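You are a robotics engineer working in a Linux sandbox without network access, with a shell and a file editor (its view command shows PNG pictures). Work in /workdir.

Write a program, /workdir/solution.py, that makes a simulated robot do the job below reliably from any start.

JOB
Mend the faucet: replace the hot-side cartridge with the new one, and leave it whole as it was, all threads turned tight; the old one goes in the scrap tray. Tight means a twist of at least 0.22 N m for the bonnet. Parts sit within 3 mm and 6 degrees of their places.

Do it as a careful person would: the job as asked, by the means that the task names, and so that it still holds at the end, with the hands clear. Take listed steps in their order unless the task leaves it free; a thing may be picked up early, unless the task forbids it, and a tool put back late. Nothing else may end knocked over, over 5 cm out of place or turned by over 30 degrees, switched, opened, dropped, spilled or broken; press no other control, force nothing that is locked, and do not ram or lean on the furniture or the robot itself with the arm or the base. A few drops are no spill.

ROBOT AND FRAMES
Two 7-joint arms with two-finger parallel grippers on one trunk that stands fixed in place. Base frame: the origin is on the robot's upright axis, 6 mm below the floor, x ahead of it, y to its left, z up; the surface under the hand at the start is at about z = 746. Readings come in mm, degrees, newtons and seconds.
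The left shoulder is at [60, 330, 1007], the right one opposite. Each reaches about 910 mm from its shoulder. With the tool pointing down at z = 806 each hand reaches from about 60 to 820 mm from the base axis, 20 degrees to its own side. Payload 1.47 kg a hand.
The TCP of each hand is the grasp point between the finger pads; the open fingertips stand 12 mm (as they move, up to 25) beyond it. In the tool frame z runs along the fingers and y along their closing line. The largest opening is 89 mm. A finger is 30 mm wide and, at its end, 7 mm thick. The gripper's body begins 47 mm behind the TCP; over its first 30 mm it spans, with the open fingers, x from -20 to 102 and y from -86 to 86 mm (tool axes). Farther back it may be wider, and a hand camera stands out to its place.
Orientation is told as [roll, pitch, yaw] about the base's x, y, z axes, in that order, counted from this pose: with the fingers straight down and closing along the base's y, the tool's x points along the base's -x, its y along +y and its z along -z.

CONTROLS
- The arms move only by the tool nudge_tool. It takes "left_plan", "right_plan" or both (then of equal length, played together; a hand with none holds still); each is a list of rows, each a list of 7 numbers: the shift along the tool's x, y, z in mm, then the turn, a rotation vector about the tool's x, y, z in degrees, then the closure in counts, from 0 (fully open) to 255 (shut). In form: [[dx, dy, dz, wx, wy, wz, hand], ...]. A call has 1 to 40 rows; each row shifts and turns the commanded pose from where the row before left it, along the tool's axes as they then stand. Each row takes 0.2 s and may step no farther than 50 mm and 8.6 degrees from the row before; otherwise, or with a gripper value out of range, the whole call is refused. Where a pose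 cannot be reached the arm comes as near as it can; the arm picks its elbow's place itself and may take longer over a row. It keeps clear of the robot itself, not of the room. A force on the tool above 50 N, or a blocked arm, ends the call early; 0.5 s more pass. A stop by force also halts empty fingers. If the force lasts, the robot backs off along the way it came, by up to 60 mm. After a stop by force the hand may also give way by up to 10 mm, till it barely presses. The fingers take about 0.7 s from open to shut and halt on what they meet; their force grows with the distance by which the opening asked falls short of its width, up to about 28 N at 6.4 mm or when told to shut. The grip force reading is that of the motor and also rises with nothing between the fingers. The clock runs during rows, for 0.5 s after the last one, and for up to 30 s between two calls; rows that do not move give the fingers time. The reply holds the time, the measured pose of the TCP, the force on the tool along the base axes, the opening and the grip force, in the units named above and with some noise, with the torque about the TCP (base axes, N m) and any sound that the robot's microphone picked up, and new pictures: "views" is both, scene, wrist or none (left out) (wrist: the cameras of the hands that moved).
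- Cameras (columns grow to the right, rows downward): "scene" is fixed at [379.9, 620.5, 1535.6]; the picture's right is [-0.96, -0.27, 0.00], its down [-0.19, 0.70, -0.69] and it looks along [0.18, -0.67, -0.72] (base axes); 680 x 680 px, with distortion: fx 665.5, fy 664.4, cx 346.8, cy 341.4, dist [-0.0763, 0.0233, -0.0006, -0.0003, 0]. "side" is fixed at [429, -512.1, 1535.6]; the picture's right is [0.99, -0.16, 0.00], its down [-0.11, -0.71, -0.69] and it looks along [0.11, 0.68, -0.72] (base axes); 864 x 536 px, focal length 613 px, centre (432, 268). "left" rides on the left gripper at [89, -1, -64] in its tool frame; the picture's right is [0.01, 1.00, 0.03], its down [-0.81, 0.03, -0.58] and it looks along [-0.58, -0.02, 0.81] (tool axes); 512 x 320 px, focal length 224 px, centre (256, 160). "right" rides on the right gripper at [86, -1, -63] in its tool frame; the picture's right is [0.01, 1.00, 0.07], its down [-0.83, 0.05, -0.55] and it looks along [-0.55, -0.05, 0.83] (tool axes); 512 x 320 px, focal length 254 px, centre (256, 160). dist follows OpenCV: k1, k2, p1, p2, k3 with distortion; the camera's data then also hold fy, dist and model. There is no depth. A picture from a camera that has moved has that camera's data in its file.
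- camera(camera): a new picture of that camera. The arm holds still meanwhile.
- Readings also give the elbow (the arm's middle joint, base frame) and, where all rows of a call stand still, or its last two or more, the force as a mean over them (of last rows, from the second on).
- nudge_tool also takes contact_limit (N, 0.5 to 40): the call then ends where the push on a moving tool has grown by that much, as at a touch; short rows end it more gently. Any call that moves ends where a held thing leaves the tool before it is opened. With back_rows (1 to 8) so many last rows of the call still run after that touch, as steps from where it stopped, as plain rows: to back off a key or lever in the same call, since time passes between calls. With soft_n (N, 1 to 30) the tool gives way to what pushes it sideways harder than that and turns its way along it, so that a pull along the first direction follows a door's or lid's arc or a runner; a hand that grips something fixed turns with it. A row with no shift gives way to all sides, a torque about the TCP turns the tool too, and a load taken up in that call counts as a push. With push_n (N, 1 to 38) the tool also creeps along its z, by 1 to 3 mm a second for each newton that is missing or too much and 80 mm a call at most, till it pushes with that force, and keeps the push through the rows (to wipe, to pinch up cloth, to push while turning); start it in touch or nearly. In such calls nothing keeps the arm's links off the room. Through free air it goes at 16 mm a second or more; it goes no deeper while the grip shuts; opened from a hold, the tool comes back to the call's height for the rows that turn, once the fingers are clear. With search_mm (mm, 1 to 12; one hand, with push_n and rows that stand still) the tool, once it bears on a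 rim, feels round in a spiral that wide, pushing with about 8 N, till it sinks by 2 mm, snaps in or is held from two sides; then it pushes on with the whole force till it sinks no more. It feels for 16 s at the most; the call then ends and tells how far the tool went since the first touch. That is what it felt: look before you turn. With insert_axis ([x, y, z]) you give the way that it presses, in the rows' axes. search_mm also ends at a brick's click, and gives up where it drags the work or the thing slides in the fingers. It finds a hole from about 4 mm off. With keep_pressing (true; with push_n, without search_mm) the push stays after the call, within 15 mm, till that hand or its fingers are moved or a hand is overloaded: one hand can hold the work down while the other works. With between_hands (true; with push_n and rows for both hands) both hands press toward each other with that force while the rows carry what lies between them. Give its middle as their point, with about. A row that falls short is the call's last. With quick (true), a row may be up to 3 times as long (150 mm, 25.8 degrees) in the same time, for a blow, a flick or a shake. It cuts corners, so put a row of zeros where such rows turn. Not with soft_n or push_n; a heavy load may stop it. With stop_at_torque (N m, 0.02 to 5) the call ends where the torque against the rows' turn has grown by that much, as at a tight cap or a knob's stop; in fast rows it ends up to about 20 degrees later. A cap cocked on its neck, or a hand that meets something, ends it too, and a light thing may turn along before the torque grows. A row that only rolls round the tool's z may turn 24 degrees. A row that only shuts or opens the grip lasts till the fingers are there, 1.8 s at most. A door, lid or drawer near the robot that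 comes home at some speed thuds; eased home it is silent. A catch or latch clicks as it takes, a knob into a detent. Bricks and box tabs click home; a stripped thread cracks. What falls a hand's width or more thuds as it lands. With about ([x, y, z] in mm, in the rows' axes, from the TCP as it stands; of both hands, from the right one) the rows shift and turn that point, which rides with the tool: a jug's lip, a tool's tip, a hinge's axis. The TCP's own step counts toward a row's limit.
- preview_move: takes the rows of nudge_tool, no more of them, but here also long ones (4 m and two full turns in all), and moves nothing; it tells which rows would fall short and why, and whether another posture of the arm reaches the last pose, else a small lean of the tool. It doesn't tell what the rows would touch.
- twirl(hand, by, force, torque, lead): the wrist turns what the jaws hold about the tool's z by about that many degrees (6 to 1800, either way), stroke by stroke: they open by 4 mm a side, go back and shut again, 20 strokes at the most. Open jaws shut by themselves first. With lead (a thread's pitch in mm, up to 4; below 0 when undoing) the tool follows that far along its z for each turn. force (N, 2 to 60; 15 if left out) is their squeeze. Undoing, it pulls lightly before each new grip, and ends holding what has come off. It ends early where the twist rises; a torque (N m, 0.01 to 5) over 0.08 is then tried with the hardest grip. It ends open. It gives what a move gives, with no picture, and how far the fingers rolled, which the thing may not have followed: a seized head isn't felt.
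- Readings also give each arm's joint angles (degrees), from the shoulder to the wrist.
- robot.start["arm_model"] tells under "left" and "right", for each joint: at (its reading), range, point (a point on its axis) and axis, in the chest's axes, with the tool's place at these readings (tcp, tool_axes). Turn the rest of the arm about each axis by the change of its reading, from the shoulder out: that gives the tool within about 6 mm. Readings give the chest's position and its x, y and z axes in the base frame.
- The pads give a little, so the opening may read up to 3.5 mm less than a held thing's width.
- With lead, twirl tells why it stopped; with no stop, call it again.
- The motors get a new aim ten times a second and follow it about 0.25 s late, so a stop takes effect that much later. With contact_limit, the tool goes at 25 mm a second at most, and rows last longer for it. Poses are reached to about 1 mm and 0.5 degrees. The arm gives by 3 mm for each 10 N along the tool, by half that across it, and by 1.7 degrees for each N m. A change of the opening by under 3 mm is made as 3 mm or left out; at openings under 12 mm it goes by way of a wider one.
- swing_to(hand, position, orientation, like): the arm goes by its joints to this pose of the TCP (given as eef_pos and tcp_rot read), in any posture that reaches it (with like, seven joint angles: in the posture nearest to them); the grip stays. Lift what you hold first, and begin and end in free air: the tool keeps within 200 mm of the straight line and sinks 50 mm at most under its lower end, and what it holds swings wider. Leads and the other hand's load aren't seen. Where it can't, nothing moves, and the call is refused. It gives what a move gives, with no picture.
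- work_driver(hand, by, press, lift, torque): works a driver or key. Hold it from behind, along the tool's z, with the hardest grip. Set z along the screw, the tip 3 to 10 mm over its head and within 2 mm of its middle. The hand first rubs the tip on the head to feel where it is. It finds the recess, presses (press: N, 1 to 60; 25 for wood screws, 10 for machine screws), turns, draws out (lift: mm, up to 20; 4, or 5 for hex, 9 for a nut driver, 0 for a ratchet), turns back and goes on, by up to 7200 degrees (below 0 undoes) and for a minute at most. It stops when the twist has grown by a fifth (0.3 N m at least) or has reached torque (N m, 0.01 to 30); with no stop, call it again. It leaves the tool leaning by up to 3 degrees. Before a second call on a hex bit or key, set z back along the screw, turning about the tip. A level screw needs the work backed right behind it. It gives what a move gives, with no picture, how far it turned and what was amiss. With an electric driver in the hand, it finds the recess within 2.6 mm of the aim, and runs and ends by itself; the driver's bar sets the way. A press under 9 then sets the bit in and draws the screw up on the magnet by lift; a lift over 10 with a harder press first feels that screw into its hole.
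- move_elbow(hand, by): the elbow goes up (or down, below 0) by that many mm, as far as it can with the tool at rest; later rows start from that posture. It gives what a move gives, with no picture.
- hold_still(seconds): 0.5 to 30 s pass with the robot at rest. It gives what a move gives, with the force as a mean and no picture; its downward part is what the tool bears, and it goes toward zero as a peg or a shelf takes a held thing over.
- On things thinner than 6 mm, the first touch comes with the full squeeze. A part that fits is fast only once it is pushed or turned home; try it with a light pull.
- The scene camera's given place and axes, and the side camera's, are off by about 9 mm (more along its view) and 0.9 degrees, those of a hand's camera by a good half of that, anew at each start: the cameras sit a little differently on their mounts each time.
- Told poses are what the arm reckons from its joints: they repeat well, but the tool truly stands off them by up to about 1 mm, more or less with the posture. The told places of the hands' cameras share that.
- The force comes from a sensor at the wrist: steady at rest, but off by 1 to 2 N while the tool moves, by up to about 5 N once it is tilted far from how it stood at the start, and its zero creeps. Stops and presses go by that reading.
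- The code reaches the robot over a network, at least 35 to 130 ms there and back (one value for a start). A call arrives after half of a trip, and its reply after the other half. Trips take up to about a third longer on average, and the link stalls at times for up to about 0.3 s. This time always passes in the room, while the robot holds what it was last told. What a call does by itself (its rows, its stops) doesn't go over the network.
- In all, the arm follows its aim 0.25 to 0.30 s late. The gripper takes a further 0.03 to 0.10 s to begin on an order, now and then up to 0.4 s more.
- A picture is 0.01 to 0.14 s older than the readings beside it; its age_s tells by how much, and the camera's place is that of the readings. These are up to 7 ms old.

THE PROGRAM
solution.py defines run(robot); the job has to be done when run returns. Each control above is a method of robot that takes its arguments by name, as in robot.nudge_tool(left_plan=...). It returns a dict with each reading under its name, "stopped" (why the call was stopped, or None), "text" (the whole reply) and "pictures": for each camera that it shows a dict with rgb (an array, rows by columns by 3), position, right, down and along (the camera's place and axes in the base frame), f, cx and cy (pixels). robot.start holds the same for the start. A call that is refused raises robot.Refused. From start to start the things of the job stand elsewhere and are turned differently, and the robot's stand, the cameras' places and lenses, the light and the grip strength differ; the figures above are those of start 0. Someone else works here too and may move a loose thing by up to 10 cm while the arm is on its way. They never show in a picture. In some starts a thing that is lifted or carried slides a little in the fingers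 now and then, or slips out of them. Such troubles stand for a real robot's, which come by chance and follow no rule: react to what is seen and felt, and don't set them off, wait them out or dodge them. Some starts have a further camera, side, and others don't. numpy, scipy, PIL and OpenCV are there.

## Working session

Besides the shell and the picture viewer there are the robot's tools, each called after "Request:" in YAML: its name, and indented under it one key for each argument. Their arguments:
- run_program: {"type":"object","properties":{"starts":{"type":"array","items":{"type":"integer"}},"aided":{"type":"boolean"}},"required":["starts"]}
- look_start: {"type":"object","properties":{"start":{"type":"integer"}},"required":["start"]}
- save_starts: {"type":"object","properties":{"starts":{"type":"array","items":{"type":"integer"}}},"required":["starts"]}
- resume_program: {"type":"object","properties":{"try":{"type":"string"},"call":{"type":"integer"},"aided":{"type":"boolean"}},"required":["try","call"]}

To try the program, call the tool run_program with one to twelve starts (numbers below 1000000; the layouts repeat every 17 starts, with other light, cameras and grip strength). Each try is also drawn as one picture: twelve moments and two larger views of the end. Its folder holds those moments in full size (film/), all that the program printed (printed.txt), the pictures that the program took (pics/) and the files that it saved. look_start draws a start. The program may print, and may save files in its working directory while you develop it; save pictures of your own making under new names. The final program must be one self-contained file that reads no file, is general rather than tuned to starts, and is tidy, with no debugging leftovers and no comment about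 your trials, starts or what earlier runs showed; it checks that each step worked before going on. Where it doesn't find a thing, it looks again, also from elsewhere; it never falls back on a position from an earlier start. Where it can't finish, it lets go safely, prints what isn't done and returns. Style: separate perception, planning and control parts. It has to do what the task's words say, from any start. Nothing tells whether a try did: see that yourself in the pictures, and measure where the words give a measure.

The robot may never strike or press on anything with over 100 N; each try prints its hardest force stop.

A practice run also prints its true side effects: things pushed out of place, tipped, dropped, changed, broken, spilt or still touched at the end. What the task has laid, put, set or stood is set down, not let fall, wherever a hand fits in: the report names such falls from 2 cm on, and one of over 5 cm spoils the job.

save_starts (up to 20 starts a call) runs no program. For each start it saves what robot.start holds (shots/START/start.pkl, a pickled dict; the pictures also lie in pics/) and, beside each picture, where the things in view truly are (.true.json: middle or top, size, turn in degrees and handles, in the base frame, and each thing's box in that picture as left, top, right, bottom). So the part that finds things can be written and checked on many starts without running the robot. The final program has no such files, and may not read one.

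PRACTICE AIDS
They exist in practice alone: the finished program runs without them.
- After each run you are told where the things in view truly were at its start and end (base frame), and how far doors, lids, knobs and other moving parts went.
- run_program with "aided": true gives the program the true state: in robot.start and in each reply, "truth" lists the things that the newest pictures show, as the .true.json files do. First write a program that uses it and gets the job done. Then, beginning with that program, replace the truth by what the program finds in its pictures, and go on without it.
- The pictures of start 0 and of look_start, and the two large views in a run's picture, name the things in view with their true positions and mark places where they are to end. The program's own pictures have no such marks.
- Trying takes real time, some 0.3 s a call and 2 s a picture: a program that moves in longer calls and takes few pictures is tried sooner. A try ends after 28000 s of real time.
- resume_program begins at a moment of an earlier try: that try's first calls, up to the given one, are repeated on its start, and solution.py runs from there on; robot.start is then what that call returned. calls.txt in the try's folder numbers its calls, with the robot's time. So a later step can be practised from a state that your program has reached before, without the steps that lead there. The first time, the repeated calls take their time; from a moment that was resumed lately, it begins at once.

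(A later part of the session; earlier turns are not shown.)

```bash
cd /workdir && cat src/f_job.py
```

```text
# ======================================================================================
# The job
# ======================================================================================

TIGHTENING_TORQUE = 0.4
LOOSENING_TORQUE = 1.5
PATIENCE = 14


class Workplace:
    """Takes the hands about the bench and keeps track of where things are."""

    def __init__(self, arms):
        self.arms = arms
        self.faucet = self.leaflet = self.bare = None
        self.things, self.overview = [], []

    def room(self, without=None):
        return Room(self.faucet, self.leaflet, [t for t in self.things if t.pose and t is not without])

    def arms_near(self, point):
        return sorted(self.arms, key=lambda arm: apart(arm.reach.shoulder, point))

    def go(self, arm, goal):
        way = [arm.split_pose, arm.reach.split(goal)]
        if self.faucet:
            way = route(self.room(arm.hold and arm.hold.part), arm.reach, *way, arm.opening, arm.hold)
        arm.sweep(way)

    def rest_arms(self, but=None):
        for arm in self.arms:
            if arm is not but and not arm.is_resting:
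                self.go(arm, arm.rest_pose)
                arm.unwind()

    def travel(self, arm, goal, opening=None):
        """Take a hand to a pose. Where its opening is to change, it goes with the narrower one."""
        self.rest_arms(but=None if arm.is_wound_up and not arm.hold else arm)
        if opening is not None and opening < arm.asked:
            arm.set_opening(opening)
        self.go(arm, goal)
        if opening is not None and opening > arm.asked:
            arm.set_opening(opening)

    def views_from(self, arm, poses):
        views = []
        for pose in sorted(poses, key=lambda pose: arm.reach.split(pose)[6] * (180 - arm.split_pose[6])):
            self.travel(arm, pose, FULL_OPENING)
            views.append(arm.view())
        return views

    # ---- The faucet ----

    def spot_faucet(self):
        """Look down on the bench, stretch by stretch, until pictures show both caps."""
        self.rest_arms()
        for x, y in product((650, 480), (60, 290, -170, 175, -55, 520, -400)):
            target = np.array([x, y, BENCH_Z + CAP_HEIGHT])
            arm = self.arms_near(target)[0]
            outward = bearing(target - arm.reach.shoulder)
            poses = [aimed_at(target, 250, 180, 30), aimed_at(target, 280, outward + 35 * arm.reach.sign, 0)]
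            views = self.views_from(arm, poses)
            caps = find_caps(views, target[2])
            sightings = [] if caps is None else sightings_in(views, caps)
            if sightings:
                self.faucet = Faucet(*adjust(sightings, caps, 30)[0])
                self.leaflet = find_leaflet(views, self.faucet)
                return
        raise Trouble("the faucet is nowhere to be seen")

    def sight_caps(self, arm, sides, distance):
        """Views around some caps, if possible until each is sighted thrice, and the sightings."""
        def count(wanted):
            return sum(side == wanted for _, side, _ in sightings)

        caps, room = self.faucet.caps, self.room()
        views = self.views_from(arm, viewpoints(room, arm.reach, caps[sides].mean(axis=0), distance, 4))
        sightings = sightings_in(views, caps, sides)
        for wanted in sides:
            further = (pose for target, other in product((caps[wanted], caps.mean(axis=0)), (180, 135, 215))
                       for pose in viewpoints(room, arm.reach, target, other, 6))
            while count(wanted) < 3 and (pose := next(further, None)):
                views += self.views_from(arm, [pose])
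                sightings += sightings_in(views[-1:], caps, sides)
            if count(wanted) < 2:
                raise Trouble("the handles' caps cannot be made out")
        return views, sightings

    def measure_faucet(self):
        """Place the faucet and the nearer hand's camera: from afar, from near by, and by touch."""
        def place_by(sightings, caps, doubt):
            caps, arm.mount, miss = adjust(sightings, caps, doubt)
            if miss > 0.6:
                raise Trouble("the pictures of the faucet do not agree")
            self.faucet = Faucet(*caps)

        self.spot_faucet()
        arm = self.arms_near(self.faucet.hot)[0]
        self.overview, far = self.sight_caps(arm, [HOT, COLD], 240)
        place_by(far, self.faucet.caps, 30)
        close_views, close = self.sight_caps(arm, [HOT], 135)
        place_by(far + close, self.faucet.caps, 30)
        z = self.faucet.hot[2] + self.feel_top(arm, self.faucet.hot)
        if np.isinf(z):
            raise Trouble("the hot handle is not felt where it was seen")
        place_by(far + close, np.array([at_height(cap, z) for cap in self.faucet.caps]), [30, 30, 0.2] * 2)
        views = [view.correct(arm.mount) for view in self.overview + close_views]
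        self.leaflet = find_leaflet(self.overview, self.faucet)
        self.bare = bare_spots(views, self.faucet, 44)
        return close_views

    def feel_top(self, arm, top, press=False, leeway=24):
        """How much higher than expected the shut fingertips find a top, after pressing it down if asked to.

        It is minus infinity where they find none.
        """
        touching = arm.upright_at(top + UP * fingertip(0))
        self.travel(arm, touching.shifted(UP * leeway), 0)
        is_met = arm.feel(touching.shifted(-UP * 15), 3, stride=1.5)
        if is_met and press:
            arm.push(touching.place, slack=-0.5)
        rise = (arm.pose.place - touching.place)[2] if is_met else -np.inf
        arm.feel(arm.pose.shifted(UP * 4), 40)
        arm.slide(touching.shifted(UP * leeway))
        return rise

    # ---- Loose things ----

    def calibrate(self, arm):
        """Measure how the second hand's camera sits, once the faucet's place is known."""
        if arm.mount is None:
            sightings = self.sight_caps(arm, [COLD], 230)[1] + self.sight_caps(arm, [COLD], 150)[1]
            arm.mount = adjust(sightings, self.faucet.caps, 0.3)[1]

    def look(self, target, distance, thing):
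        """Two views of a thing at a target, by the nearest hand that is ready and can get them."""
        for arm in sorted(self.arms_near(target), key=lambda arm: (arm.mount is None, arm.is_resting)):
            for farther in (0, 50, 100):
                poses = viewpoints(self.room(thing), arm.reach, target, distance + farther, 2)
                if len(poses) == 2:
                    self.calibrate(arm)
                    return self.views_from(arm, poses)
        return []

    def outlooks(self, thing, last_seen):
        """Sets of views: around where a thing was last seen, then all over the bench."""
        if last_seen is None:
            yield self.overview
        else:
            yield self.look(at_height(last_seen, self.faucet.bench), 320, thing)
        for x, y in ((-120, 0), (50, 0), (-60, 240), (-60, -240), (-300, 150), (-300, -150), (-150, 480), (-150, -480)):
            yield self.look(self.faucet.frame.apply([x, y, 0]), 320, thing)

    def find(self, thing):
        """Search for a loose thing, and make sure of it from near by."""
        last_seen = thing.middle if thing.pose else None
        thing.pose = None
        room = self.room()
        taken = [other.middle for other in self.things if other.pose and other.pinches and thing.pinches]

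        def open_bench(points):
            wanted = (self.leaflet.local(points)[..., 0] < 0) & (apart(points, self.faucet.frame.place) < 620)
            return wanted & np.all([apart(points, spot) > 22 for spot in taken], axis=0)

        def is_near(spot, points):
            return apart(points, spot) < 35

        distance = 130 + np.ptp(thing.shape.points, axis=0).max()
        roughs = (rough for views in self.outlooks(thing, last_seen)
                  for rough in find_resting(thing, views, room, open_bench) if rough.score > 0.7 * thing.sure)
        best = Match(thing.shape, None)
        for rough in roughs:
            close = self.look(rough.middle, distance, thing)
            best = best_of([best] + find_resting(thing, close, room, partial(is_near, rough.middle), [rough.pose]))
            if best.score > 1.15 * thing.sure:
                break
        if best.score < 0.85 * thing.sure:
            raise Trouble(f"the {thing.name} is nowhere to be seen")
        thing.shape, thing.pose = best.shape, best.pose

    def confirm(self, thing, views):
        """Whether some views show a thing about where it is thought to be; if so, note just where."""
        match = polish(thing, thing.pose, views, self.room(thing).balls)
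        confirmed = match.score > 0.85 * thing.sure and apart(match.middle, thing.middle) < 12
        if confirmed:
            thing.shape, thing.pose = match.shape, match.pose
        return confirmed

    def inspect_seat(self, part, rises):
        """The best match for a part on the faucet's axis, from a new look."""
        views = self.look(part.seat.apply(UP * part.shape.height), 150, part)
        return fit_on_axis(part, views, self.room(part), rises)

    def is_on_axis(self, part):
        """Whether a part is on the faucet's axis; note how. A cartridge hardly shows there, so it is felt for."""
        part.pose = part.seat
        if part.slides_out:
            top = part.seat.apply(UP * part.shape.height)
            rise = self.feel_top(self.arms_near(top)[0], top, leeway=40)
            part.pose = part.seat.shifted(UP * max(rise, 0))
            return np.isfinite(rise)
        match = self.inspect_seat(part, range(0, 25, 3))
        part.pose = match.pose
        return match.score > part.sure

    def trace(self, part):
        """Find a part that has left the fingers: it may have stayed on the faucet, or struck other things."""
        part.mounted = apart(part.middle, self.faucet.hot) < 30 and self.is_on_axis(part)
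        if not part.mounted:
            self.find(part)
            for other in self.neighbours(part):
                if not self.confirm(other, self.look(other.middle, 220, other)):
                    self.find(other)

    def neighbours(self, part):
        """The loose things close to a part, nearest first."""
        gaps = {other: apart(other.balls[:, :3], part.middle).min() for other in self.things
                if other is not part and other.pose and not other.mounted}
        return [other for other in sorted(gaps, key=gaps.get) if gaps[other] < 70]


class Repair:
    """The steps of the repair. Each checks its outcome, and can be tried again after a mishap."""

    def __init__(self, robot):
        self.link = Link(robot)
        self.place = Workplace([Arm(self.link, side) for side in ("left", "right")])
        self.handle = self.bonnet = self.old = self.new = self.tray = None

    @property
    def faucet(self):
        return self.place.faucet

    @property
    def arms(self):
        """Both arms, first the one that works on the hot side."""
        return self.place.arms_near(self.faucet.hot)

    def steps(self):
        return [("find the faucet", self.find_faucet),
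                ("find the new cartridge", lambda: self.place.find(self.new)),
                ("find the scrap tray", lambda: self.place.find(self.tray)),
                ("pull the handle off", lambda: self.take_off(self.handle)),
                ("unscrew the bonnet", lambda: self.take_off(self.bonnet)),
                ("put the old cartridge in the tray", self.scrap),
                ("seat the new cartridge", lambda: self.fit(self.new, self.press_cartridge)),
                ("screw the bonnet tight", lambda: self.fit(self.bonnet, self.tighten_bonnet)),
                ("press the handle on", lambda: self.fit(self.handle, self.press_handle))]

    def attempt(self, step):
        spent = 0
        while True:
            try:
                if spent:
                    self.recover()
                return step()
            except Trouble as trouble:
                spent += trouble.cost
                if spent > PATIENCE:
                    raise
                print(f"Trying again, because {trouble}.")

    def recover(self):
        """Draw the hands back, put aside what they hold, and find what has slipped out of them."""
        for arm in self.arms if self.faucet else ():
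            hold = arm.hold
            if hold and not arm.is_holding:
                hold.part.pose = arm.pose @ hold.pose
                arm.release()
            rise = np.clip(self.faucet.hot[2] + 45 - arm.pose.place[2], 0, 90)
            if rise:
                arm.feel(arm.pose.shifted(rise * way_out(self.faucet, arm.pose)), 40)
            if arm.hold:
                hold.part.mounted = False
                self.put_aside(arm)
            elif hold:
                self.place.trace(hold.part)

    def give_up(self):
        """Leave nothing in the hands: what cannot be put aside is set down where it is."""
        with suppress(Trouble):
            self.recover()
        for arm in self.place.arms:
            with suppress(Trouble):
                if arm.hold:
                    above = arm.pose
                    arm.feel(Pose(at_height(above.place, self.faucet.bench), above.axes), 3.5, stride=2)
                    arm.release()
                    arm.slide(above)

    def find_faucet(self):
        views = self.place.measure_faucet()
        scale = self.faucet.scale
        self.handle, self.bonnet, self.tray = handle(scale), bonnet(scale), scrap_tray()
        self.old, self.new = cartridge("old cartridge", scale, -1), cartridge("new cartridge", scale, 1)
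        for part, height in ((self.handle, HANDLE_SEAT), (self.bonnet, BONNET_SEAT), (self.old, CARTRIDGE_SEAT)):
            part.pose = part.seat = Pose(self.faucet.on_axis(height))
            part.mounted = True
        self.new.seat = self.old.seat
        self.handle.seat.axes = fit_on_axis(self.handle, views, self.place.room(), [0]).pose.axes
        self.place.things = [self.handle, self.bonnet, self.old, self.new, self.tray]

    # ---- Taking and leaving ----

    def plan(self, part, choices, planner=plan_carry):
        """The arm, hold and goal for the first choice of goals that can be met, or None."""
        for goals, arm in product(choices, self.arms):
            plan = planner(self.place.room(part), arm.reach, part, goals)
            if plan:
                return arm, *plan
        return None

    def reach_for(self, arm, hold):
        """Bring the open fingers around a part, after a last look at it."""
        part = hold.part
        self.place.calibrate(arm)
        self.place.travel(arm, hover(self.faucet, hold, part.pose), hold.opening)
        if not part.mounted and not self.place.confirm(part, [arm.view()]):
            expected = part.pose
            self.place.find(part)
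            if np.linalg.norm(part.pose.place - expected.place) > 3 or part.pose.z @ expected.z < 0.99:
                raise Mishap(f"the {part.name} does not stay where it was seen")
            self.place.travel(arm, hover(self.faucet, hold, part.pose), hold.opening)
        arm.slide(hold.tool_at(part.pose), 5)

    def unscrew(self, arm, hold):
        """Turn the bonnet up its thread until it follows a pull. It rises with the hand only to the thread's end."""
        part, free = hold.part, self.faucet.on_axis(THREAD_START)[2]
        for by in (1080, 720, 720):
            ending = arm.twirl(-by, LOOSENING_TORQUE)
            led = arm.pose @ hold.pose
            if "come off" in ending:
                part.pose = Pose(at_height(led.place, np.clip(led.place[2], free + 3, free + 7)), led.axes)
                return
            part.pose = Pose(at_height(led.place, min(led.place[2], free)), led.axes)
            around = hold.tool_at(part.pose)
            arm.slide(around)
            arm.grip(hold)
            if not arm.feel(around.shifted(UP * 24), 14, stride=1.2):
                part.pose = arm.pose @ hold.pose
                return
            arm.release()
            arm.slide(around)
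        raise Trouble("the bonnet does not come off")

    def pick(self, arm, hold):
        part = hold.part
        self.reach_for(arm, hold)
        if part is self.bonnet and part.mounted:
            self.unscrew(arm, hold)
        arm.grip(hold)
        gripped = refine(part.shape, part.pose, [arm.view()], NO_BALLS, [1, 1, 0.01, 0.01, 0.01, 2]).pose
        hold.pose = arm.pose.inverse() @ gripped
        arm.slide(hover(self.faucet, hold, gripped), 40 if part.mounted else 12)
        part.mounted = False

    def bring_over(self, arm, goal):
        """Carry the held part to just above a pose, and see how it sits in the fingers by now."""
        hold = arm.hold
        self.place.travel(arm, hover(self.faucet, hold, goal))
        view = arm.view()
        hold.pose = arm.pose.inverse() @ fit_in_hand(view, hold.part.shape, arm.pose @ hold.pose).pose
        return view

    def set_down(self, arm, goal):
        """Lower the held part until it touches, and let go. Look for it if it may not stand as planned."""
        part, pose = arm.hold.part, arm.hold.tool_at(goal)
        arm.feel(pose.shifted(UP * 14), 4)
        if not arm.feel(pose.shifted(-UP * 30), 3.5, stride=1.5):
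            self.place.bare = self.place.bare[apart(self.place.bare, goal.place) > 60]
            raise Trouble(f"the {part.name} finds no footing")
        is_doubtful = arm.hold.rough or goal.tilt > 10 or abs(arm.pose.place - pose.place)[2] > 8
        self.let_go(arm, goal)
        if is_doubtful:
            self.place.trace(part)

    def let_go(self, arm, goal):
        hold = arm.hold
        left = arm.pose @ hold.pose
        righted = turn(swing(left.z, UP)) if goal.tilt < 10 else np.eye(3)
        hold.part.pose = Pose(at_height(left.place, goal.place[2]), righted @ left.axes)
        arm.release()
        arm.slide(hover(self.faucet, hold, left))

    def parkings(self, part):
        """Choices of goals on the open bench: from upright to ever more tilted, and last as it lay."""
        faucet, room = self.faucet, self.place.room(part)
        near = faucet.hot + 80 * unit(faucet.hot - faucet.cold) - 160 * faucet.frame.axes[:, 0]
        spots = free_spots(room, self.place.bare, near)
        is_handy = cache(partial(can_stand_up, room, self.arms[0].reach, part))
        return [*(partial(placings, spots, tilt) for tilt in (0, 15)),
                partial(layings, is_handy, spots, 86),
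                *(partial(placings, spots, tilt) for tilt in (86, 92, 100, 135) if part.pose.tilt > tilt + 25),
                partial(shiftings, spots)]

    def put_aside(self, arm):
        """Leave the held part on the open bench, if need be with the fingertips landing just before it."""
        hold, part = arm.hold, arm.hold.part
        for goals, rise in product(self.parkings(part), (0 * UP, 6 * UP)):
            _, goal = best_goal(self.place.room(part), arm.reach, hold, [goal.shifted(rise) for goal in goals(hold)])
            if goal:
                self.bring_over(arm, goal)
                return self.set_down(arm, goal.shifted(-rise))
        raise Trouble(f"there is no room for the {part.name}")

    def park(self, *parts):
        """Move the first of some parts that a hand can get at to the open bench."""
        for part in parts:
            choices = self.parkings(part)
            plan = self.plan(part, choices) or self.plan(part, choices[-1:], plan_rough_carry)
            if plan:
                arm, hold, _ = plan
                self.pick(arm, hold)
                return self.put_aside(arm)
        raise Trouble(f"no hand can get at the {parts[0].name}")

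    def fetch(self, part, choices):
        """Take a part in a grip that suits one of its goals. If need be, first move it or what is in the way."""
        if part.pose is None:
            self.place.find(part)
        for _ in range(6):
            plan = self.plan(part, choices)
            if plan:
                arm, hold, goal = plan
                self.pick(arm, hold)
                return arm, goal
            self.park(part, *(other for other in self.place.neighbours(part) if other not in (self.old, self.tray)))
        raise Trouble(f"no grip suits the {part.name}")

    # ---- Taking apart ----

    def take_off(self, part):
        if part.mounted:
            self.park(part)

    def is_scrapped(self):
        """Look at the tray, and tell whether the old cartridge is in it."""
        views = self.place.look(self.tray.middle, 250, self.old) if self.tray.pose else []
        for thing in (self.tray, self.old):
            if not (thing.pose and self.place.confirm(thing, views)):
                self.place.find(thing)
        return self.tray.shape.surrounds(self.tray.pose.local(self.old.middle), margin=8)

    def scrap(self):
        if not self.old.mounted and self.is_scrapped():
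            return
        if self.tray.pose is None:
            self.place.find(self.tray)
        middle, *ends = self.tray.pose.apply([(x, 0, TRAY_FLOOR) for x in (0, -22, 22)])
        arm, goal = self.fetch(self.old, [partial(placings, spots, 0) for spots in ([middle], ends)])
        if not self.place.confirm(self.tray, [self.bring_over(arm, goal)]):
            raise Mishap("the tray does not stay where it was seen")
        self.set_down(arm, goal)
        if not self.is_scrapped():
            raise Trouble("the old cartridge is not in the tray")

    # ---- Putting together ----

    def fit(self, part, fasten):
        self.link.heard = ""
        if not part.mounted:
            self.insert(*self.fetch(part, [seatings]))
        if not fasten(self.arms[0]):
            self.place.trace(part)
            self.take_off(part)
            raise Trouble(f"the {part.name} does not sit as it should")

    def insert(self, arm, goal):
        """Lower the held part onto its seat: feel round where it catches, and push where it is tight.

        The handle only has to get onto the stem, as it is pressed home afterwards.
        """
        hold, part = arm.hold, arm.hold.part
        entry = self.faucet.on_axis(SOCKET_TOP if part is self.new else STEM_TOP)
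        end = self.faucet.on_axis(THREAD_START) if part is self.bonnet else goal.place

        def above(point):
            return (arm.pose @ hold.pose).place[2] - point[2]

        def has_entered():
            return above(entry) < -2.5

        for _ in range(3):
            self.bring_over(arm, goal)
            home = hold.tool_at(goal)
            if not arm.feel(hold.tool_at(Pose(entry + UP * 5, goal.axes)), 4):
                arm.feel(home.shifted(-UP * 8), 4, stride=2)
                if not has_entered() or part is self.bonnet and above(end) > 3:
                    arm.search(12)
                if part is self.new and has_entered():
                    arm.push(home.place, slack=3)
                if above(end) < 3 or part is self.handle and has_entered():
                    part.mounted = True
                    return self.let_go(arm, Pose(end, goal.axes))
            arm.slide(arm.pose.shifted(UP * (hover(self.faucet, hold, goal).place - arm.pose.place)), 40)
        raise Trouble(f"the {part.name} does not go onto its seat")

    def press_cartridge(self, arm):
        """Feel whether the cartridge is home. Pressing on its stem is safe only for the last bit of the way."""
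        top = self.faucet.on_axis(STEM_TOP)
        rise = self.place.feel_top(arm, top)
        if 1 < rise < 5:
            rise = self.place.feel_top(arm, top, press=True)
        return abs(rise) < 1.5

    def tighten_bonnet(self, arm):
        plan = plan_carry(self.place.room(self.bonnet), arm.reach, self.bonnet, seatings)
        if not plan:
            raise Trouble("no hand can get at the bonnet")
        hold = plan[0]
        self.reach_for(arm, hold)
        lowest = hold.tool_at(self.bonnet.seat).place
        for by in (900, 360, 360, 360, 360):
            is_tight = "rose to the torque" in arm.twirl(by, TIGHTENING_TORQUE)
            if is_tight:
                break
            arm.slide(Pose(at_height(lowest, max(lowest[2], arm.pose.place[2])), arm.pose.axes))
        arm.set_opening(hold.opening)
        arm.slide(arm.pose.shifted(UP * 70))
        match = self.place.inspect_seat(self.bonnet, range(0, 10, 2))
        self.bonnet.pose = match.pose
        return is_tight and match.pose.place[2] < self.bonnet.seat.place[2] + 2.2

    def press_handle(self, arm):
        """Press the handle until it snaps home, and see whether it is turned as it was."""
        for _ in range(3):
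            rise = self.place.feel_top(arm, self.faucet.hot, press=True, leeway=32)
            is_home = rise < (1.5 if self.link.has_heard_snap else 0.5)
            if is_home:
                break
        match = self.place.inspect_seat(self.handle, [0])
        askew = np.linalg.norm(turn_vector(match.pose.axes @ self.handle.seat.axes.T))
        return is_home and rise > -1.5 and askew < 4.5


def run(robot):
    repair = Repair(robot)
    steps = repair.steps()
    try:
        while steps:
            repair.attempt(steps[0][1])
            del steps[0]
        print("The faucet is mended, and the old cartridge is in the scrap tray.")
    except Trouble as trouble:
        print(f"Stopped, because {trouble}. Not done: " + "; ".join(name for name, _ in steps) + ".")
        repair.give_up()
    try:
        repair.attempt(repair.place.rest_arms)
    except Trouble as trouble:
        print(f"The hands are not back at rest, because {trouble}.")
```

```bash
cd /workdir && cat src/e_control.py
```

```text
# ======================================================================================
# Control
# ======================================================================================

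MOST_ROWS = 40
FIRM_PUSH = 37.0
SIDEWAYS_STIFFNESS = 2.5


class Link:
    """The robot, its latest readings, and the sounds that it has picked up."""

    def __init__(self, robot):
        self.robot, self.readings, self.heard = robot, dict(robot.start), ""

    @property
    def has_heard_snap(self):
        return "snap" in self.heard

    def call(self, control, **arguments):
        try:
            reply = getattr(self.robot, control)(**arguments)
        except self.robot.Refused as refusal:
            raise Trouble(f"the robot refused a call ({refusal})") from refusal
        self.readings.update(reply)
        self.heard += reply.get("text", "").partition("heard:")[2]
        return reply


class Arm:
    """One arm with its gripper and camera."""

    def __init__(self, link, side):
        self.link, self.side, self.reach = link, side, Reach(side)
        self.asked = FULL_OPENING
        self.hold = None
        self.mount = None

    def read(self, name):
        return np.array(self.link.readings[f"{self.side}_{name}"], float)

    @property
    def pose(self):
        axes = Rotation.from_euler("xyz", self.read("tcp_rot"), degrees=True).as_matrix() @ TOOL_DOWN
        return Pose(self.read("eef_pos"), axes)

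    @property
    def split_pose(self):
        """The pose, split, with the roll on the side of its range on which the wrist joint stands."""
        parts = self.reach.split(self.pose)
        parts[6] += 360 * round((self.read("joint angles")[6] + 180 - parts[6]) / 360)
        return parts

    @property
    def opening(self):
        return float(self.read("gripper_width"))

    @property
    def is_holding(self):
        if self.hold and self.hold.rough:
            return self.opening > 3
        return self.hold is not None and abs(self.opening - self.hold.width) < 2 + 0.12 * self.hold.width

    def upright_at(self, place):
        """The pose with the fingers straight down at a place, and the wrist rolled about as it is."""
        return self.reach.join(np.r_[place, 0, 0, 0, np.clip(self.split_pose[6], 40, 320)])

    @property
    def rest_pose(self):
        """A pose beside the trunk, high above the bench."""
        return self.upright_at(self.reach.shoulder + [260, 140 * self.reach.sign, 100])

    @property
    def is_resting(self):
        return np.linalg.norm(self.pose.place - self.rest_pose.place) < 30

    @property
    def is_wound_up(self):
        """Whether the upper arm has turned so far that the shoulder may run into the end of its range."""
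        return abs(self.read("joint angles")[2]) > 60

    def unwind(self):
        """Swing into the posture with the elbow straight up, if there is a way. The hand has to be in free air."""
        with suppress(Trouble):
            self.link.call("swing_to", hand=self.side, position=self.read("eef_pos").tolist(),
                           orientation=self.read("tcp_rot").tolist(),
                           like=[0, 0, 0, 110, 0, 90, float(self.split_pose[6] - 180)])

    def view(self):
        picture = self.link.call("camera", camera=self.side)["pictures"][self.side]
        return View(picture, self.pose, self.opening).correct(self.mount or Pose(np.zeros(3)))

    def play(self, rows, **options):
        """Run rows until they end or are stopped, and give the last reply."""
        closure = int(np.clip(255 * (1 - self.asked / FULL_OPENING), 0, 255))
        rows = [[*map(float, row), closure] for row in rows]
        for first in range(0, len(rows), MOST_ROWS):
            reply = self.link.call("nudge_tool", **{f"{self.side}_plan": rows[first:first + MOST_ROWS]}, **options)
            if self.hold and "left the tool" in (reply["stopped"] or ""):
                self.link.call("hold_still", seconds=1)
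            if self.hold and not self.is_holding:
                raise Mishap(f"the {self.hold.part.name} slipped out of the fingers")
            if reply["stopped"]:
                break
        return reply

    def follow(self, poses, stride, **options):
        """Go through some poses, in rows of at most a stride."""
        here, rows = self.pose, []
        for goal in poses:
            start, spin = here, turn_vector(goal.axes @ here.axes.T)
            count = int(max(np.linalg.norm(goal.place - start.place) / stride, np.linalg.norm(spin) / 8.5)) + 1
            for share in np.arange(1, count + 1) / count:
                there = Pose(start.place + share * (goal.place - start.place), turn(share * spin) @ start.axes)
                step, here = here.inverse() @ there, there
                rows.append([*step.place, *turn_vector(step.axes)])
        return self.play(rows + [[0] * 6], **options)

    def sweep(self, way):
        """Go through free air along a way of split poses."""
        reply = self.follow(map(self.reach.join, stops(way, 36, 7.5)), 45)
        if reply["stopped"] or np.linalg.norm(self.pose.place - way[-1][:3]) > 15:
            raise Trouble(f"the {self.side} arm fell short of its aim")

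    def feel(self, goal, limit=6.0, stride=5.0):
        """Go straight to a pose in one call, and tell whether a push of limit newtons stopped the hand."""
        stride = max(stride, np.linalg.norm(goal.place - self.pose.place) / (MOST_ROWS - 2))
        return bool(self.follow([goal], stride, contact_limit=limit)["stopped"])

    def slide(self, goal, limit=8.0):
        """Go straight to a pose where nothing ought to be in the way. An arm under load needs a second go."""
        for _ in range(3):
            if self.feel(goal, limit):
                break
            if np.linalg.norm(self.pose.place - goal.place) < 3:
                return
        raise Trouble(f"something is in the way of the {self.side} hand")

    def set_opening(self, opening):
        self.asked = opening
        self.play([[0] * 6])

    def grip(self, hold):
        self.set_opening(0 if hold.rough else hold.width - 14)
        self.hold = hold
        if not self.is_holding:
            raise Trouble(f"the fingers missed the {hold.part.name}")

    def release(self):
        hold, self.hold = self.hold, None
        self.set_opening(hold.opening)

    def search(self, push):
        """Press the held part down and feel round until it sinks. A last touch takes the load off the arm."""
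        self.play([[0] * 6] * 10, push_n=push, search_mm=3)
        self.feel(self.pose.shifted(-UP * 10), 2, stride=1.2)

    def shift_aim(self, shift, stride):
        """Move the commanded pose, which under load lies apart from the measured one, and give the reply."""
        count = int(np.linalg.norm(shift) / stride) + 1
        return self.play([[*(shift @ self.pose.axes / count), 0, 0, 0]] * count + [[0] * 6])

    def push(self, home, slack):
        """Push firmly and straight down toward a place, and ease off, unless a stop by force has done that.

        The arm gives sideways under load, so each step steers it back over that place.
        If nothing snaps and the hand stays above the place by more than a slack, it wiggles against the friction.
        """
        aim, unloaded = self.pose.place, self.read("force")
        while (load := self.read("force") - unloaded)[2] < FIRM_PUSH and aim[2] > home[2] - 50:
            step = at_height(np.clip(home - self.pose.place + load / SIDEWAYS_STIFFNESS, -2, 2), load[2] / 20 - 3.5)
            if self.shift_aim(step, 1.5)["stopped"]:
                return
            aim = aim + step
        if not self.link.has_heard_snap and self.pose.place[2] > home[2] + slack:
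            wiggle = [[0, 0, 0, 0, 0, twist] for swing_by in (2, -4, 4, -4, 2) for twist in (swing_by, 0)]
            if self.play(wiggle)["stopped"]:
                return
        self.shift_aim(self.pose.place - aim, 5)

    def twirl(self, by, torque):
        """Turn what stands between the fingers along its thread; give the reason for an early end, if any."""
        lead = THREAD_PITCH if by > 0 else -THREAD_PITCH
        return self.link.call("twirl", hand=self.side, by=by, lead=lead, force=28, torque=torque)["stopped"] or ""
```

```bash
cd /workdir && cat src/b_models.py
```

```text
# ======================================================================================
# Models of the things. They are given for a faucet whose handles are 200 mm apart; the
# true size is measured.
# ======================================================================================

BENCH_Z = 746.0
HANDLE_SPACING = 200.0
CAP_HEIGHT = 170.0
CAP_RADIUS = 6.3
HANDLE_SEAT = 142.8
BONNET_SEAT = 103.0
THREAD_START = 108.7
CARTRIDGE_SEAT = 91.7
SOCKET_TOP = 115.3
STEM_TOP = 158.7
BLOCK_HALF = np.array([44.0, 157.0])
BLOCK_HEIGHT = 24.0
TRAY_HEIGHT = 22.0
TRAY_FLOOR = 4.0
LEAFLET_WIDTH = 420.0
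LEAFLET_HEIGHT = 275.0
LEAFLET_SLOPE = 0.5
THREAD_PITCH = 2.2


def line(start, end, spacing):
    start, end = np.array(start, float), np.array(end, float)
    return np.linspace(start, end, int(np.linalg.norm((end - start)[:3]) / spacing) + 2)


class Lathe:
    """A solid of revolution. Profile rows: height, radius, whether that ring shows as a line."""

    def __init__(self, profile, scale, frame=None):
        profile = np.array(profile, float)
        self.z, self.r = profile[:, :2].T * scale
        self.marked = profile[:, 2] > 0
        self.frame = frame or Pose(np.zeros(3))
        counts = (6 + 2.4 * self.r).astype(int)
        self.ring = np.repeat(np.arange(len(counts)), counts)
        self.out = level(np.concatenate([np.arange(n) * 360 / n for n in counts]))
        self.rings = self.out * self.r[self.ring, None] + UP * self.z[self.ring, None]

    def contains(self, points):
        local = self.frame.local(points)
        limit = np.interp(local[..., 2], self.z, self.r, left=0, right=0)
        return np.hypot(local[..., 0], local[..., 1]) < limit - 0.25

    def contour(self, eye):
        """Points and tangents of the outline and of the marked rings, as seen from eye."""
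        eye = self.frame.local(eye)
        dz = np.diff(np.r_[self.z[0], self.z, self.z[-1]])
        dr = np.diff(np.r_[0, self.r, 0])
        sight = eye - self.rings
        radial = np.sum(sight * self.out, axis=1)
        below, above = (dz[i] * radial - dr[i] * sight[:, 2] > 0 for i in (self.ring, self.ring + 1))
        shown = (below != above) | (self.marked[self.ring] & below)
        points, tangents = [self.rings[shown]], [self.out[shown][:, [1, 0, 2]] * [-1, 1, 0]]
        for z, r, rise, flare in zip(self.z, self.r, dz[1:-1], dr[1:-1]):
            cosine = (r + flare * (eye[2] - z) / max(rise, 1e-6)) / max(np.hypot(*eye[:2]), 1e-6)
            if rise < 1.5 or abs(cosine) >= 1:
                continue
            count = int(np.hypot(rise, flare) / 2.5) + 1
            share = (np.arange(count)[:, None] + 0.5) / count
            for out in level(bearing(eye) + np.degrees(np.arccos(cosine)) * np.array([-1, 1])):
                points.append(out * (r + share * flare) + UP * (z + share * rise))
                tangents.append(np.tile(unit(out * flare + UP * rise), (count, 1)))
        return self.frame.apply(np.vstack(points)), np.vstack(tangents) @ self.frame.axes.T


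class Shape:
    """A turned part. Its frame stands at the middle of its foot, z along its axis.

    It looks the same again after a turn by period.
    """

    def __init__(self, lathes, period=1):
        self.lathes, self.period = lathes, period
        self.points = np.vstack([lathe.frame.apply(lathe.rings) for lathe in lathes])
        self.height = self.points[:, 2].max()
        self.middle = UP * self.height / 2
        self.box = np.array([[self.points.min(axis=0), self.points.max(axis=0)]])

    def contour(self, eye):
        points, tangents = map(np.vstack, zip(*(lathe.contour(eye) for lathe in self.lathes)))
        probes = points[:, None] + unit(eye - points)[:, None] * np.geomspace(1, 55, 18)[:, None]
        hidden = np.any([lathe.contains(probes) for lathe in self.lathes], axis=(0, 2))
        return points[~hidden], tangents[~hidden]


class Rim:
    """A tray, known by its rim and the edge of its floor. Its frame lies on the bench, under its middle."""

    def __init__(self, length, width):
        self.half, self.period = np.array([length, width]) / 2, 180
        self.middle = UP * TRAY_HEIGHT
        x, y = self.half
        sides = [line([9 - x, s * y, 0], [x - 9, s * y, 0], 3) for s in (-1, 1)]
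        sides += [line([s * x, 9 - y, 0], [s * x, y - 9, 0], 2) for s in (-1, 1)]
        foot = np.vstack(sides)
        self.rim, self.floor_edge = foot + self.middle, foot * [1 - 4.5 / x, 1 - 4.5 / y, 0] + UP * 5
        self.tangents = np.vstack([np.tile(unit(s[1] - s[0]), (len(s), 1)) for s in sides])
        self.points = np.vstack([self.rim, foot])

    def contour(self, eye):
        sight = eye - self.floor_edge
        shown = self.surrounds(self.floor_edge + sight * (self.rim - self.floor_edge)[:, 2:] / sight[:, 2:], 4)
        return np.vstack([self.rim, self.floor_edge[shown]]), np.vstack([self.tangents, self.tangents[shown]])

    def surrounds(self, points, margin=0.0):
        return np.all(np.abs(points[..., :2]) < self.half - margin, axis=-1)


def resting(shape, axes, middle, floor):
    """The pose in which a shape, turned so, rests on a floor with its middle over a point."""
    place = middle - axes @ shape.middle
    return Pose(at_height(place, floor - (shape.points @ axes[2]).min()), axes)


@dataclass
class Pinch:
    """A spot at which a part can be taken, in the part's frame, and the ways to come at it.

    Turned by each of the yaws, the pads close along y on the point. The tool may lean about that line,
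    while the fingertips keep above the height of the shoulder.
    """
    point: np.ndarray
    width: float
    yaws: range
    leans: tuple = (*range(-32, 33, 8), 45, 60)
    shoulder: float = 0.0


@dataclass(eq=False)
class Thing:
    """Something that can be moved, and the pose in which it was last seen or left.

    rests lists the (tilt, spin) pairs in which it can lie, and props those in which it can lean on a ledge.
    The pinches are in order of choice; the spare ones serve when it has fallen over.
    lift is how far a part has to rise to be well clear of its seat. tint is 1 if it has to look
    like brass and -1 if it has to look grey; sure is the score from which a match is believed.
    sizes lists the shapes to choose from for a thing whose size does not go with the faucet's.
    """
    name: str
    shape: object
    rests: tuple = ((0, 0),)
    pinches: tuple = ()
    spare_pinches: tuple = ()
    lift: float = 50.0
    tint: int = 0
    sure: float = 0.3
    slides_out: bool = False
    props: tuple = ()
    sizes: tuple = ()
    pose: Pose = None
    seat: Pose = None
    mounted: bool = False

    @property
    def middle(self):
        return self.pose.apply(self.shape.middle)

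    @property
    def foot(self):
        """The height of its lowest point."""
        return self.pose.apply(self.shape.points)[:, 2].min()

    @property
    def balls(self):
        points = self.pose.apply(self.shape.points[::2])
        return np.c_[points, np.full(len(points), 2.0)]

    def poses_on(self, floor, rests):
        """Its poses on a floor, over the origin, in some rests and turned every way."""
        return [resting(self.shape, attitude(heading, tilt, spin), np.zeros(3), floor) for tilt, spin in rests
                for heading in (range(0, 360, 15) if tilt % 180 else range(0, self.shape.period, 10))]


def cartridge(name, scale, tint):
    body = Lathe([(0, 10.6, 1), (14, 10.7, 0), (26, 10.8, 1), (28.9, 10.8, 1), (34, 10.6, 1), (34, 4, 1),
                  (50, 4, 0), (66, 4, 0), (67, 3, 0)], scale)
    stem = Pinch(UP * (34 * scale + 30), 8 * scale, range(0, 180, 15), shoulder=34 * scale + 3)
    stem_end = Pinch(UP * (67 * scale + 10), 8 * scale, range(0, 180, 4), tuple(range(-35, 36, 2)))
    waists = tuple(Pinch(UP * height * scale, 21.5 * scale, range(1)) for height in (23, 12, 5))
    return Thing(name, Shape([body]), ((0, 0), (90, 0)), (stem, stem_end), waists,
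                 tint=tint, slides_out=True, props=((50, 0), (70, 0), (118, 0)))


def bonnet(scale):
    body = Lathe([(0, 16, 1), (0, 21, 1), (19, 21, 0), (24.5, 20, 1), (29.5, 10.3, 1), (35.2, 8.7, 1),
                  (35.2, 4.6, 1)], scale)
    wall = Pinch(UP * 12 * scale, 41 * scale, range(0, 180, 15))
    rests = (0, 0), (90, 0), (137, 0), (180, 0)
    return Thing("bonnet", Shape([body]), rests, (wall,), (wall,), lift=85)


def handle(scale):
    hub = Lathe([(0, 4.5, 1), (0, 9.8, 1), (5, 9.6, 0), (14, 7.2, 0), (22, 10.6, 0), (23.5, 10.6, 1),
                 (26.6, 8.6, 0), (27.2, CAP_RADIUS, 1)], scale)
    spoke = [(6, 3.7, 0), (19.5, 3.1, 0), (21.8, 5.3, 0), (26, 5.4, 0), (28.5, 3, 0)]
    spokes = [Lathe(spoke, scale, Pose(UP * 18 * scale, attitude(yaw, 90))) for yaw in range(0, 360, 90)]
    opposite = Pinch(UP * 18 * scale, 56 * scale, range(0, 180, 90))
    adjacent = Pinch(np.array([17, 0, 18]) * scale, 45 * scale, range(45, 360, 90))
    rests = (0, 0), (39, 0), (42, 22), (51, 45), (42, 68), (180, 0)
    pinches = opposite, adjacent
    return Thing("handle", Shape([hub] + spokes, period=90), rests, pinches, pinches, lift=45)


def scrap_tray():
    sizes = tuple(Rim(length, width) for length in (106, 114, 122, 130) for width in (81, 88, 95))
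    return Thing("scrap tray", Rim(118, 88), tint=-1, sure=0.38, sizes=sizes)


class Faucet:
    """The fixed body of the faucet, placed by the caps of its two handles.

    Its frame lies on the bench between the pillars, with x pointing away from the spout.
    """

    def __init__(self, hot, cold):
        self.hot, self.cold = self.caps = np.array([hot, cold])
        self.scale = apart(hot, cold) / HANDLE_SPACING
        self.bench = (hot[2] + cold[2]) / 2 - CAP_HEIGHT * self.scale
        self.yaw = bearing(hot - cold) % 180 - 90
        self.frame = Pose(at_height((hot + cold) / 2, self.bench), turn(UP * self.yaw))
        self.block_top = self.bench + BLOCK_HEIGHT * self.scale
        cold_y = 100 * np.sign(self.frame.local(cold)[1])
        chains = [[(0, -100, 85, 10), (0, 100, 85, 10)], [(0, 0, 85, 19), (0, 0, 116, 17)],
                  [(0, 0, 113, 10), (-42, 0, 117, 10), (-86, 0, 138, 10), (-112, 0, 141, 11),
                   (-136, 0, 126, 11), (-140, 0, 102, 13)],
                  [(0, cold_y, 112, 22), (0, cold_y, 122, 22), (0, cold_y, 140, 11), (0, cold_y, 164, 12)],
                  [(-24, cold_y, 161, 6), (24, cold_y, 161, 6)],
                  [(0, cold_y - 24, 161, 6), (0, cold_y + 24, 161, 6)]]
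        chains += [[(0, y, 20, 28), (0, y, 45, 15), (0, y, 80, 20), (0, y, 96, 20)] for y in (-100, 100)]
        balls = np.vstack([line(a, b, 5) for chain in chains for a, b in zip(chain, chain[1:])])
        self.balls = np.c_[self.frame.apply(balls[:, :3] * self.scale), balls[:, 3] * self.scale]
        ring = np.c_[BLOCK_HALF * [(1, 1), (1, -1), (-1, -1), (-1, 1), (1, 1)], np.full(5, BLOCK_HEIGHT)]
        edge = self.frame.apply(np.vstack([line(a, b, 6) for a, b in zip(ring, ring[1:])]) * self.scale)
        self.block_edge = np.c_[edge, np.zeros(len(edge))]

    def on_axis(self, height):
        """The point on the hot side's axis at a height of the model."""
        return at_height(self.hot, self.bench + height * self.scale)

    def detours(self, start, end):
        """Points by which to go from one place to another: none, then ever wider round the spout."""
        (x0, y0), (x1, y1) = self.frame.local(np.array([start[:3], end[:3]]))[:, :2]
        front = -150 * self.scale
        points = self.frame.apply([(min(x0, front), y0, 0), (front - 90, 0, 0), (min(x1, front), y1, 0)])
        return [points[choice] for choice in ([], [0], [2], [0, 1], [1, 2], [0, 1, 2])]

    def off_block(self, points):
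        """How far points lie outside the block's footprint."""
        return (np.abs(self.frame.local(points)[..., :2]) - BLOCK_HALF * self.scale).max(axis=-1)


def fingertip(opening):
    """How far the fingertips stand beyond the TCP."""
    return 24.5 - 12.5 * (max(opening, 0) / 89) ** 2.3


def finger_boxes(opening):
    """Boxes (low corner, high corner) in the tool frame that hold the fingers and their links."""
    tip, gap = fingertip(opening), opening / 2
    one = np.array([[(-15, gap, tip - 12), (15, gap + 7, tip)],
                    [(-15, gap, tip - 50), (15, gap + 14, tip - 10)],
                    [(-15, gap - 2, tip - 65), (15, gap + 28, tip - 42)],
                    [(-8, 0.5 * gap, tip - 100), (8, 52 + 0.8 * gap, tip - 60)]])
    return np.vstack([one, np.sort(one * [1, -1, 1], axis=1)])


def jaw_space(opening):
    """The box in the tool frame that the pads sweep as they shut."""
    tip = fingertip(opening)
    return np.array([[(-15, -opening / 2, tip - 40), (15, opening / 2, tip + 3)]])


BODY_BOXES = np.array([[(-28, -52, -85), (28, 52, -47)],
                       [(-33, -52, -120), (33, 52, -85)],
                       [(-39, -53, -200), (39, 53, -120)],
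                       [(-60, -46, -124), (-30, 46, -81)],
                       [(70, -20, -104), (118, 20, -55)],
                       [(30, -8, -130), (85, 8, -82)],
                       [(-55, -55, -300), (55, 55, -195)]], float)


def corners(boxes):
    choice = np.indices((2, 2, 2)).reshape(3, -1).T
    return np.where(choice, boxes[:, 1:], boxes[:, :1])


class Room:
    """What stands on the bench: it hides things from the cameras and is in the hands' way."""

    def __init__(self, faucet, leaflet, things):
        self.faucet, self.leaflet = faucet, leaflet
        self.trays = [thing for thing in things if isinstance(thing.shape, Rim)]
        self.levels = faucet.bench, faucet.bench + TRAY_FLOOR, faucet.block_top
        self.balls = np.vstack([faucet.balls] + [thing.balls for thing in things])
        self.solids = np.vstack([self.balls, faucet.block_edge])

    def floor(self, points):
        """The level under some points: the bench, the tray's floor or the faucet's block."""
        in_tray = np.any([tray.shape.surrounds(tray.pose.local(points)) for tray in self.trays], axis=0)
        return np.take(self.levels, np.where(self.faucet.off_block(points) < 0, 2, in_tray))

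    def is_by_ledge(self, points):
        """Whether points lie so near the block or the tray that a part there may lean on it."""
        by_tray = np.any([tray.shape.surrounds(tray.pose.local(points), -35) for tray in self.trays], axis=0)
        return by_tray | (np.abs(self.faucet.off_block(points) - 10) < 25)

    def gap(self, pose, boxes):
        """The least distance from some boxes to the faucet, the things and the leaflet."""
        local = pose.local(self.solids[:, :3])[:, None]
        outside = np.maximum(np.maximum(boxes[:, 0] - local, local - boxes[:, 1]), 0)
        x, _, z = self.leaflet.local(pose.apply(corners(boxes))).T
        return min((np.linalg.norm(outside, axis=2) - self.solids[:, 3:]).min(),
                   np.maximum(0.9 * (LEAFLET_SLOPE * z - x), z - LEAFLET_HEIGHT).min())

    def off_floor(self, pose, boxes, least):
        points = pose.apply(corners(boxes))
        return np.all(points[..., 2] > self.floor(points) + least)

    def clearance(self, pose, opening, hold=None):
        """The gap around a hand and what it holds; zero where the hand would meet the floor."""
        fingers = finger_boxes(opening)
        if not (self.off_floor(pose, fingers, 0.5) and self.off_floor(pose, BODY_BOXES, 4)):
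            return 0.0
        gap = self.gap(pose, np.vstack([fingers, BODY_BOXES]))
        return min(gap, self.gap(pose @ hold.pose, hold.part.shape.box)) if hold else gap
```

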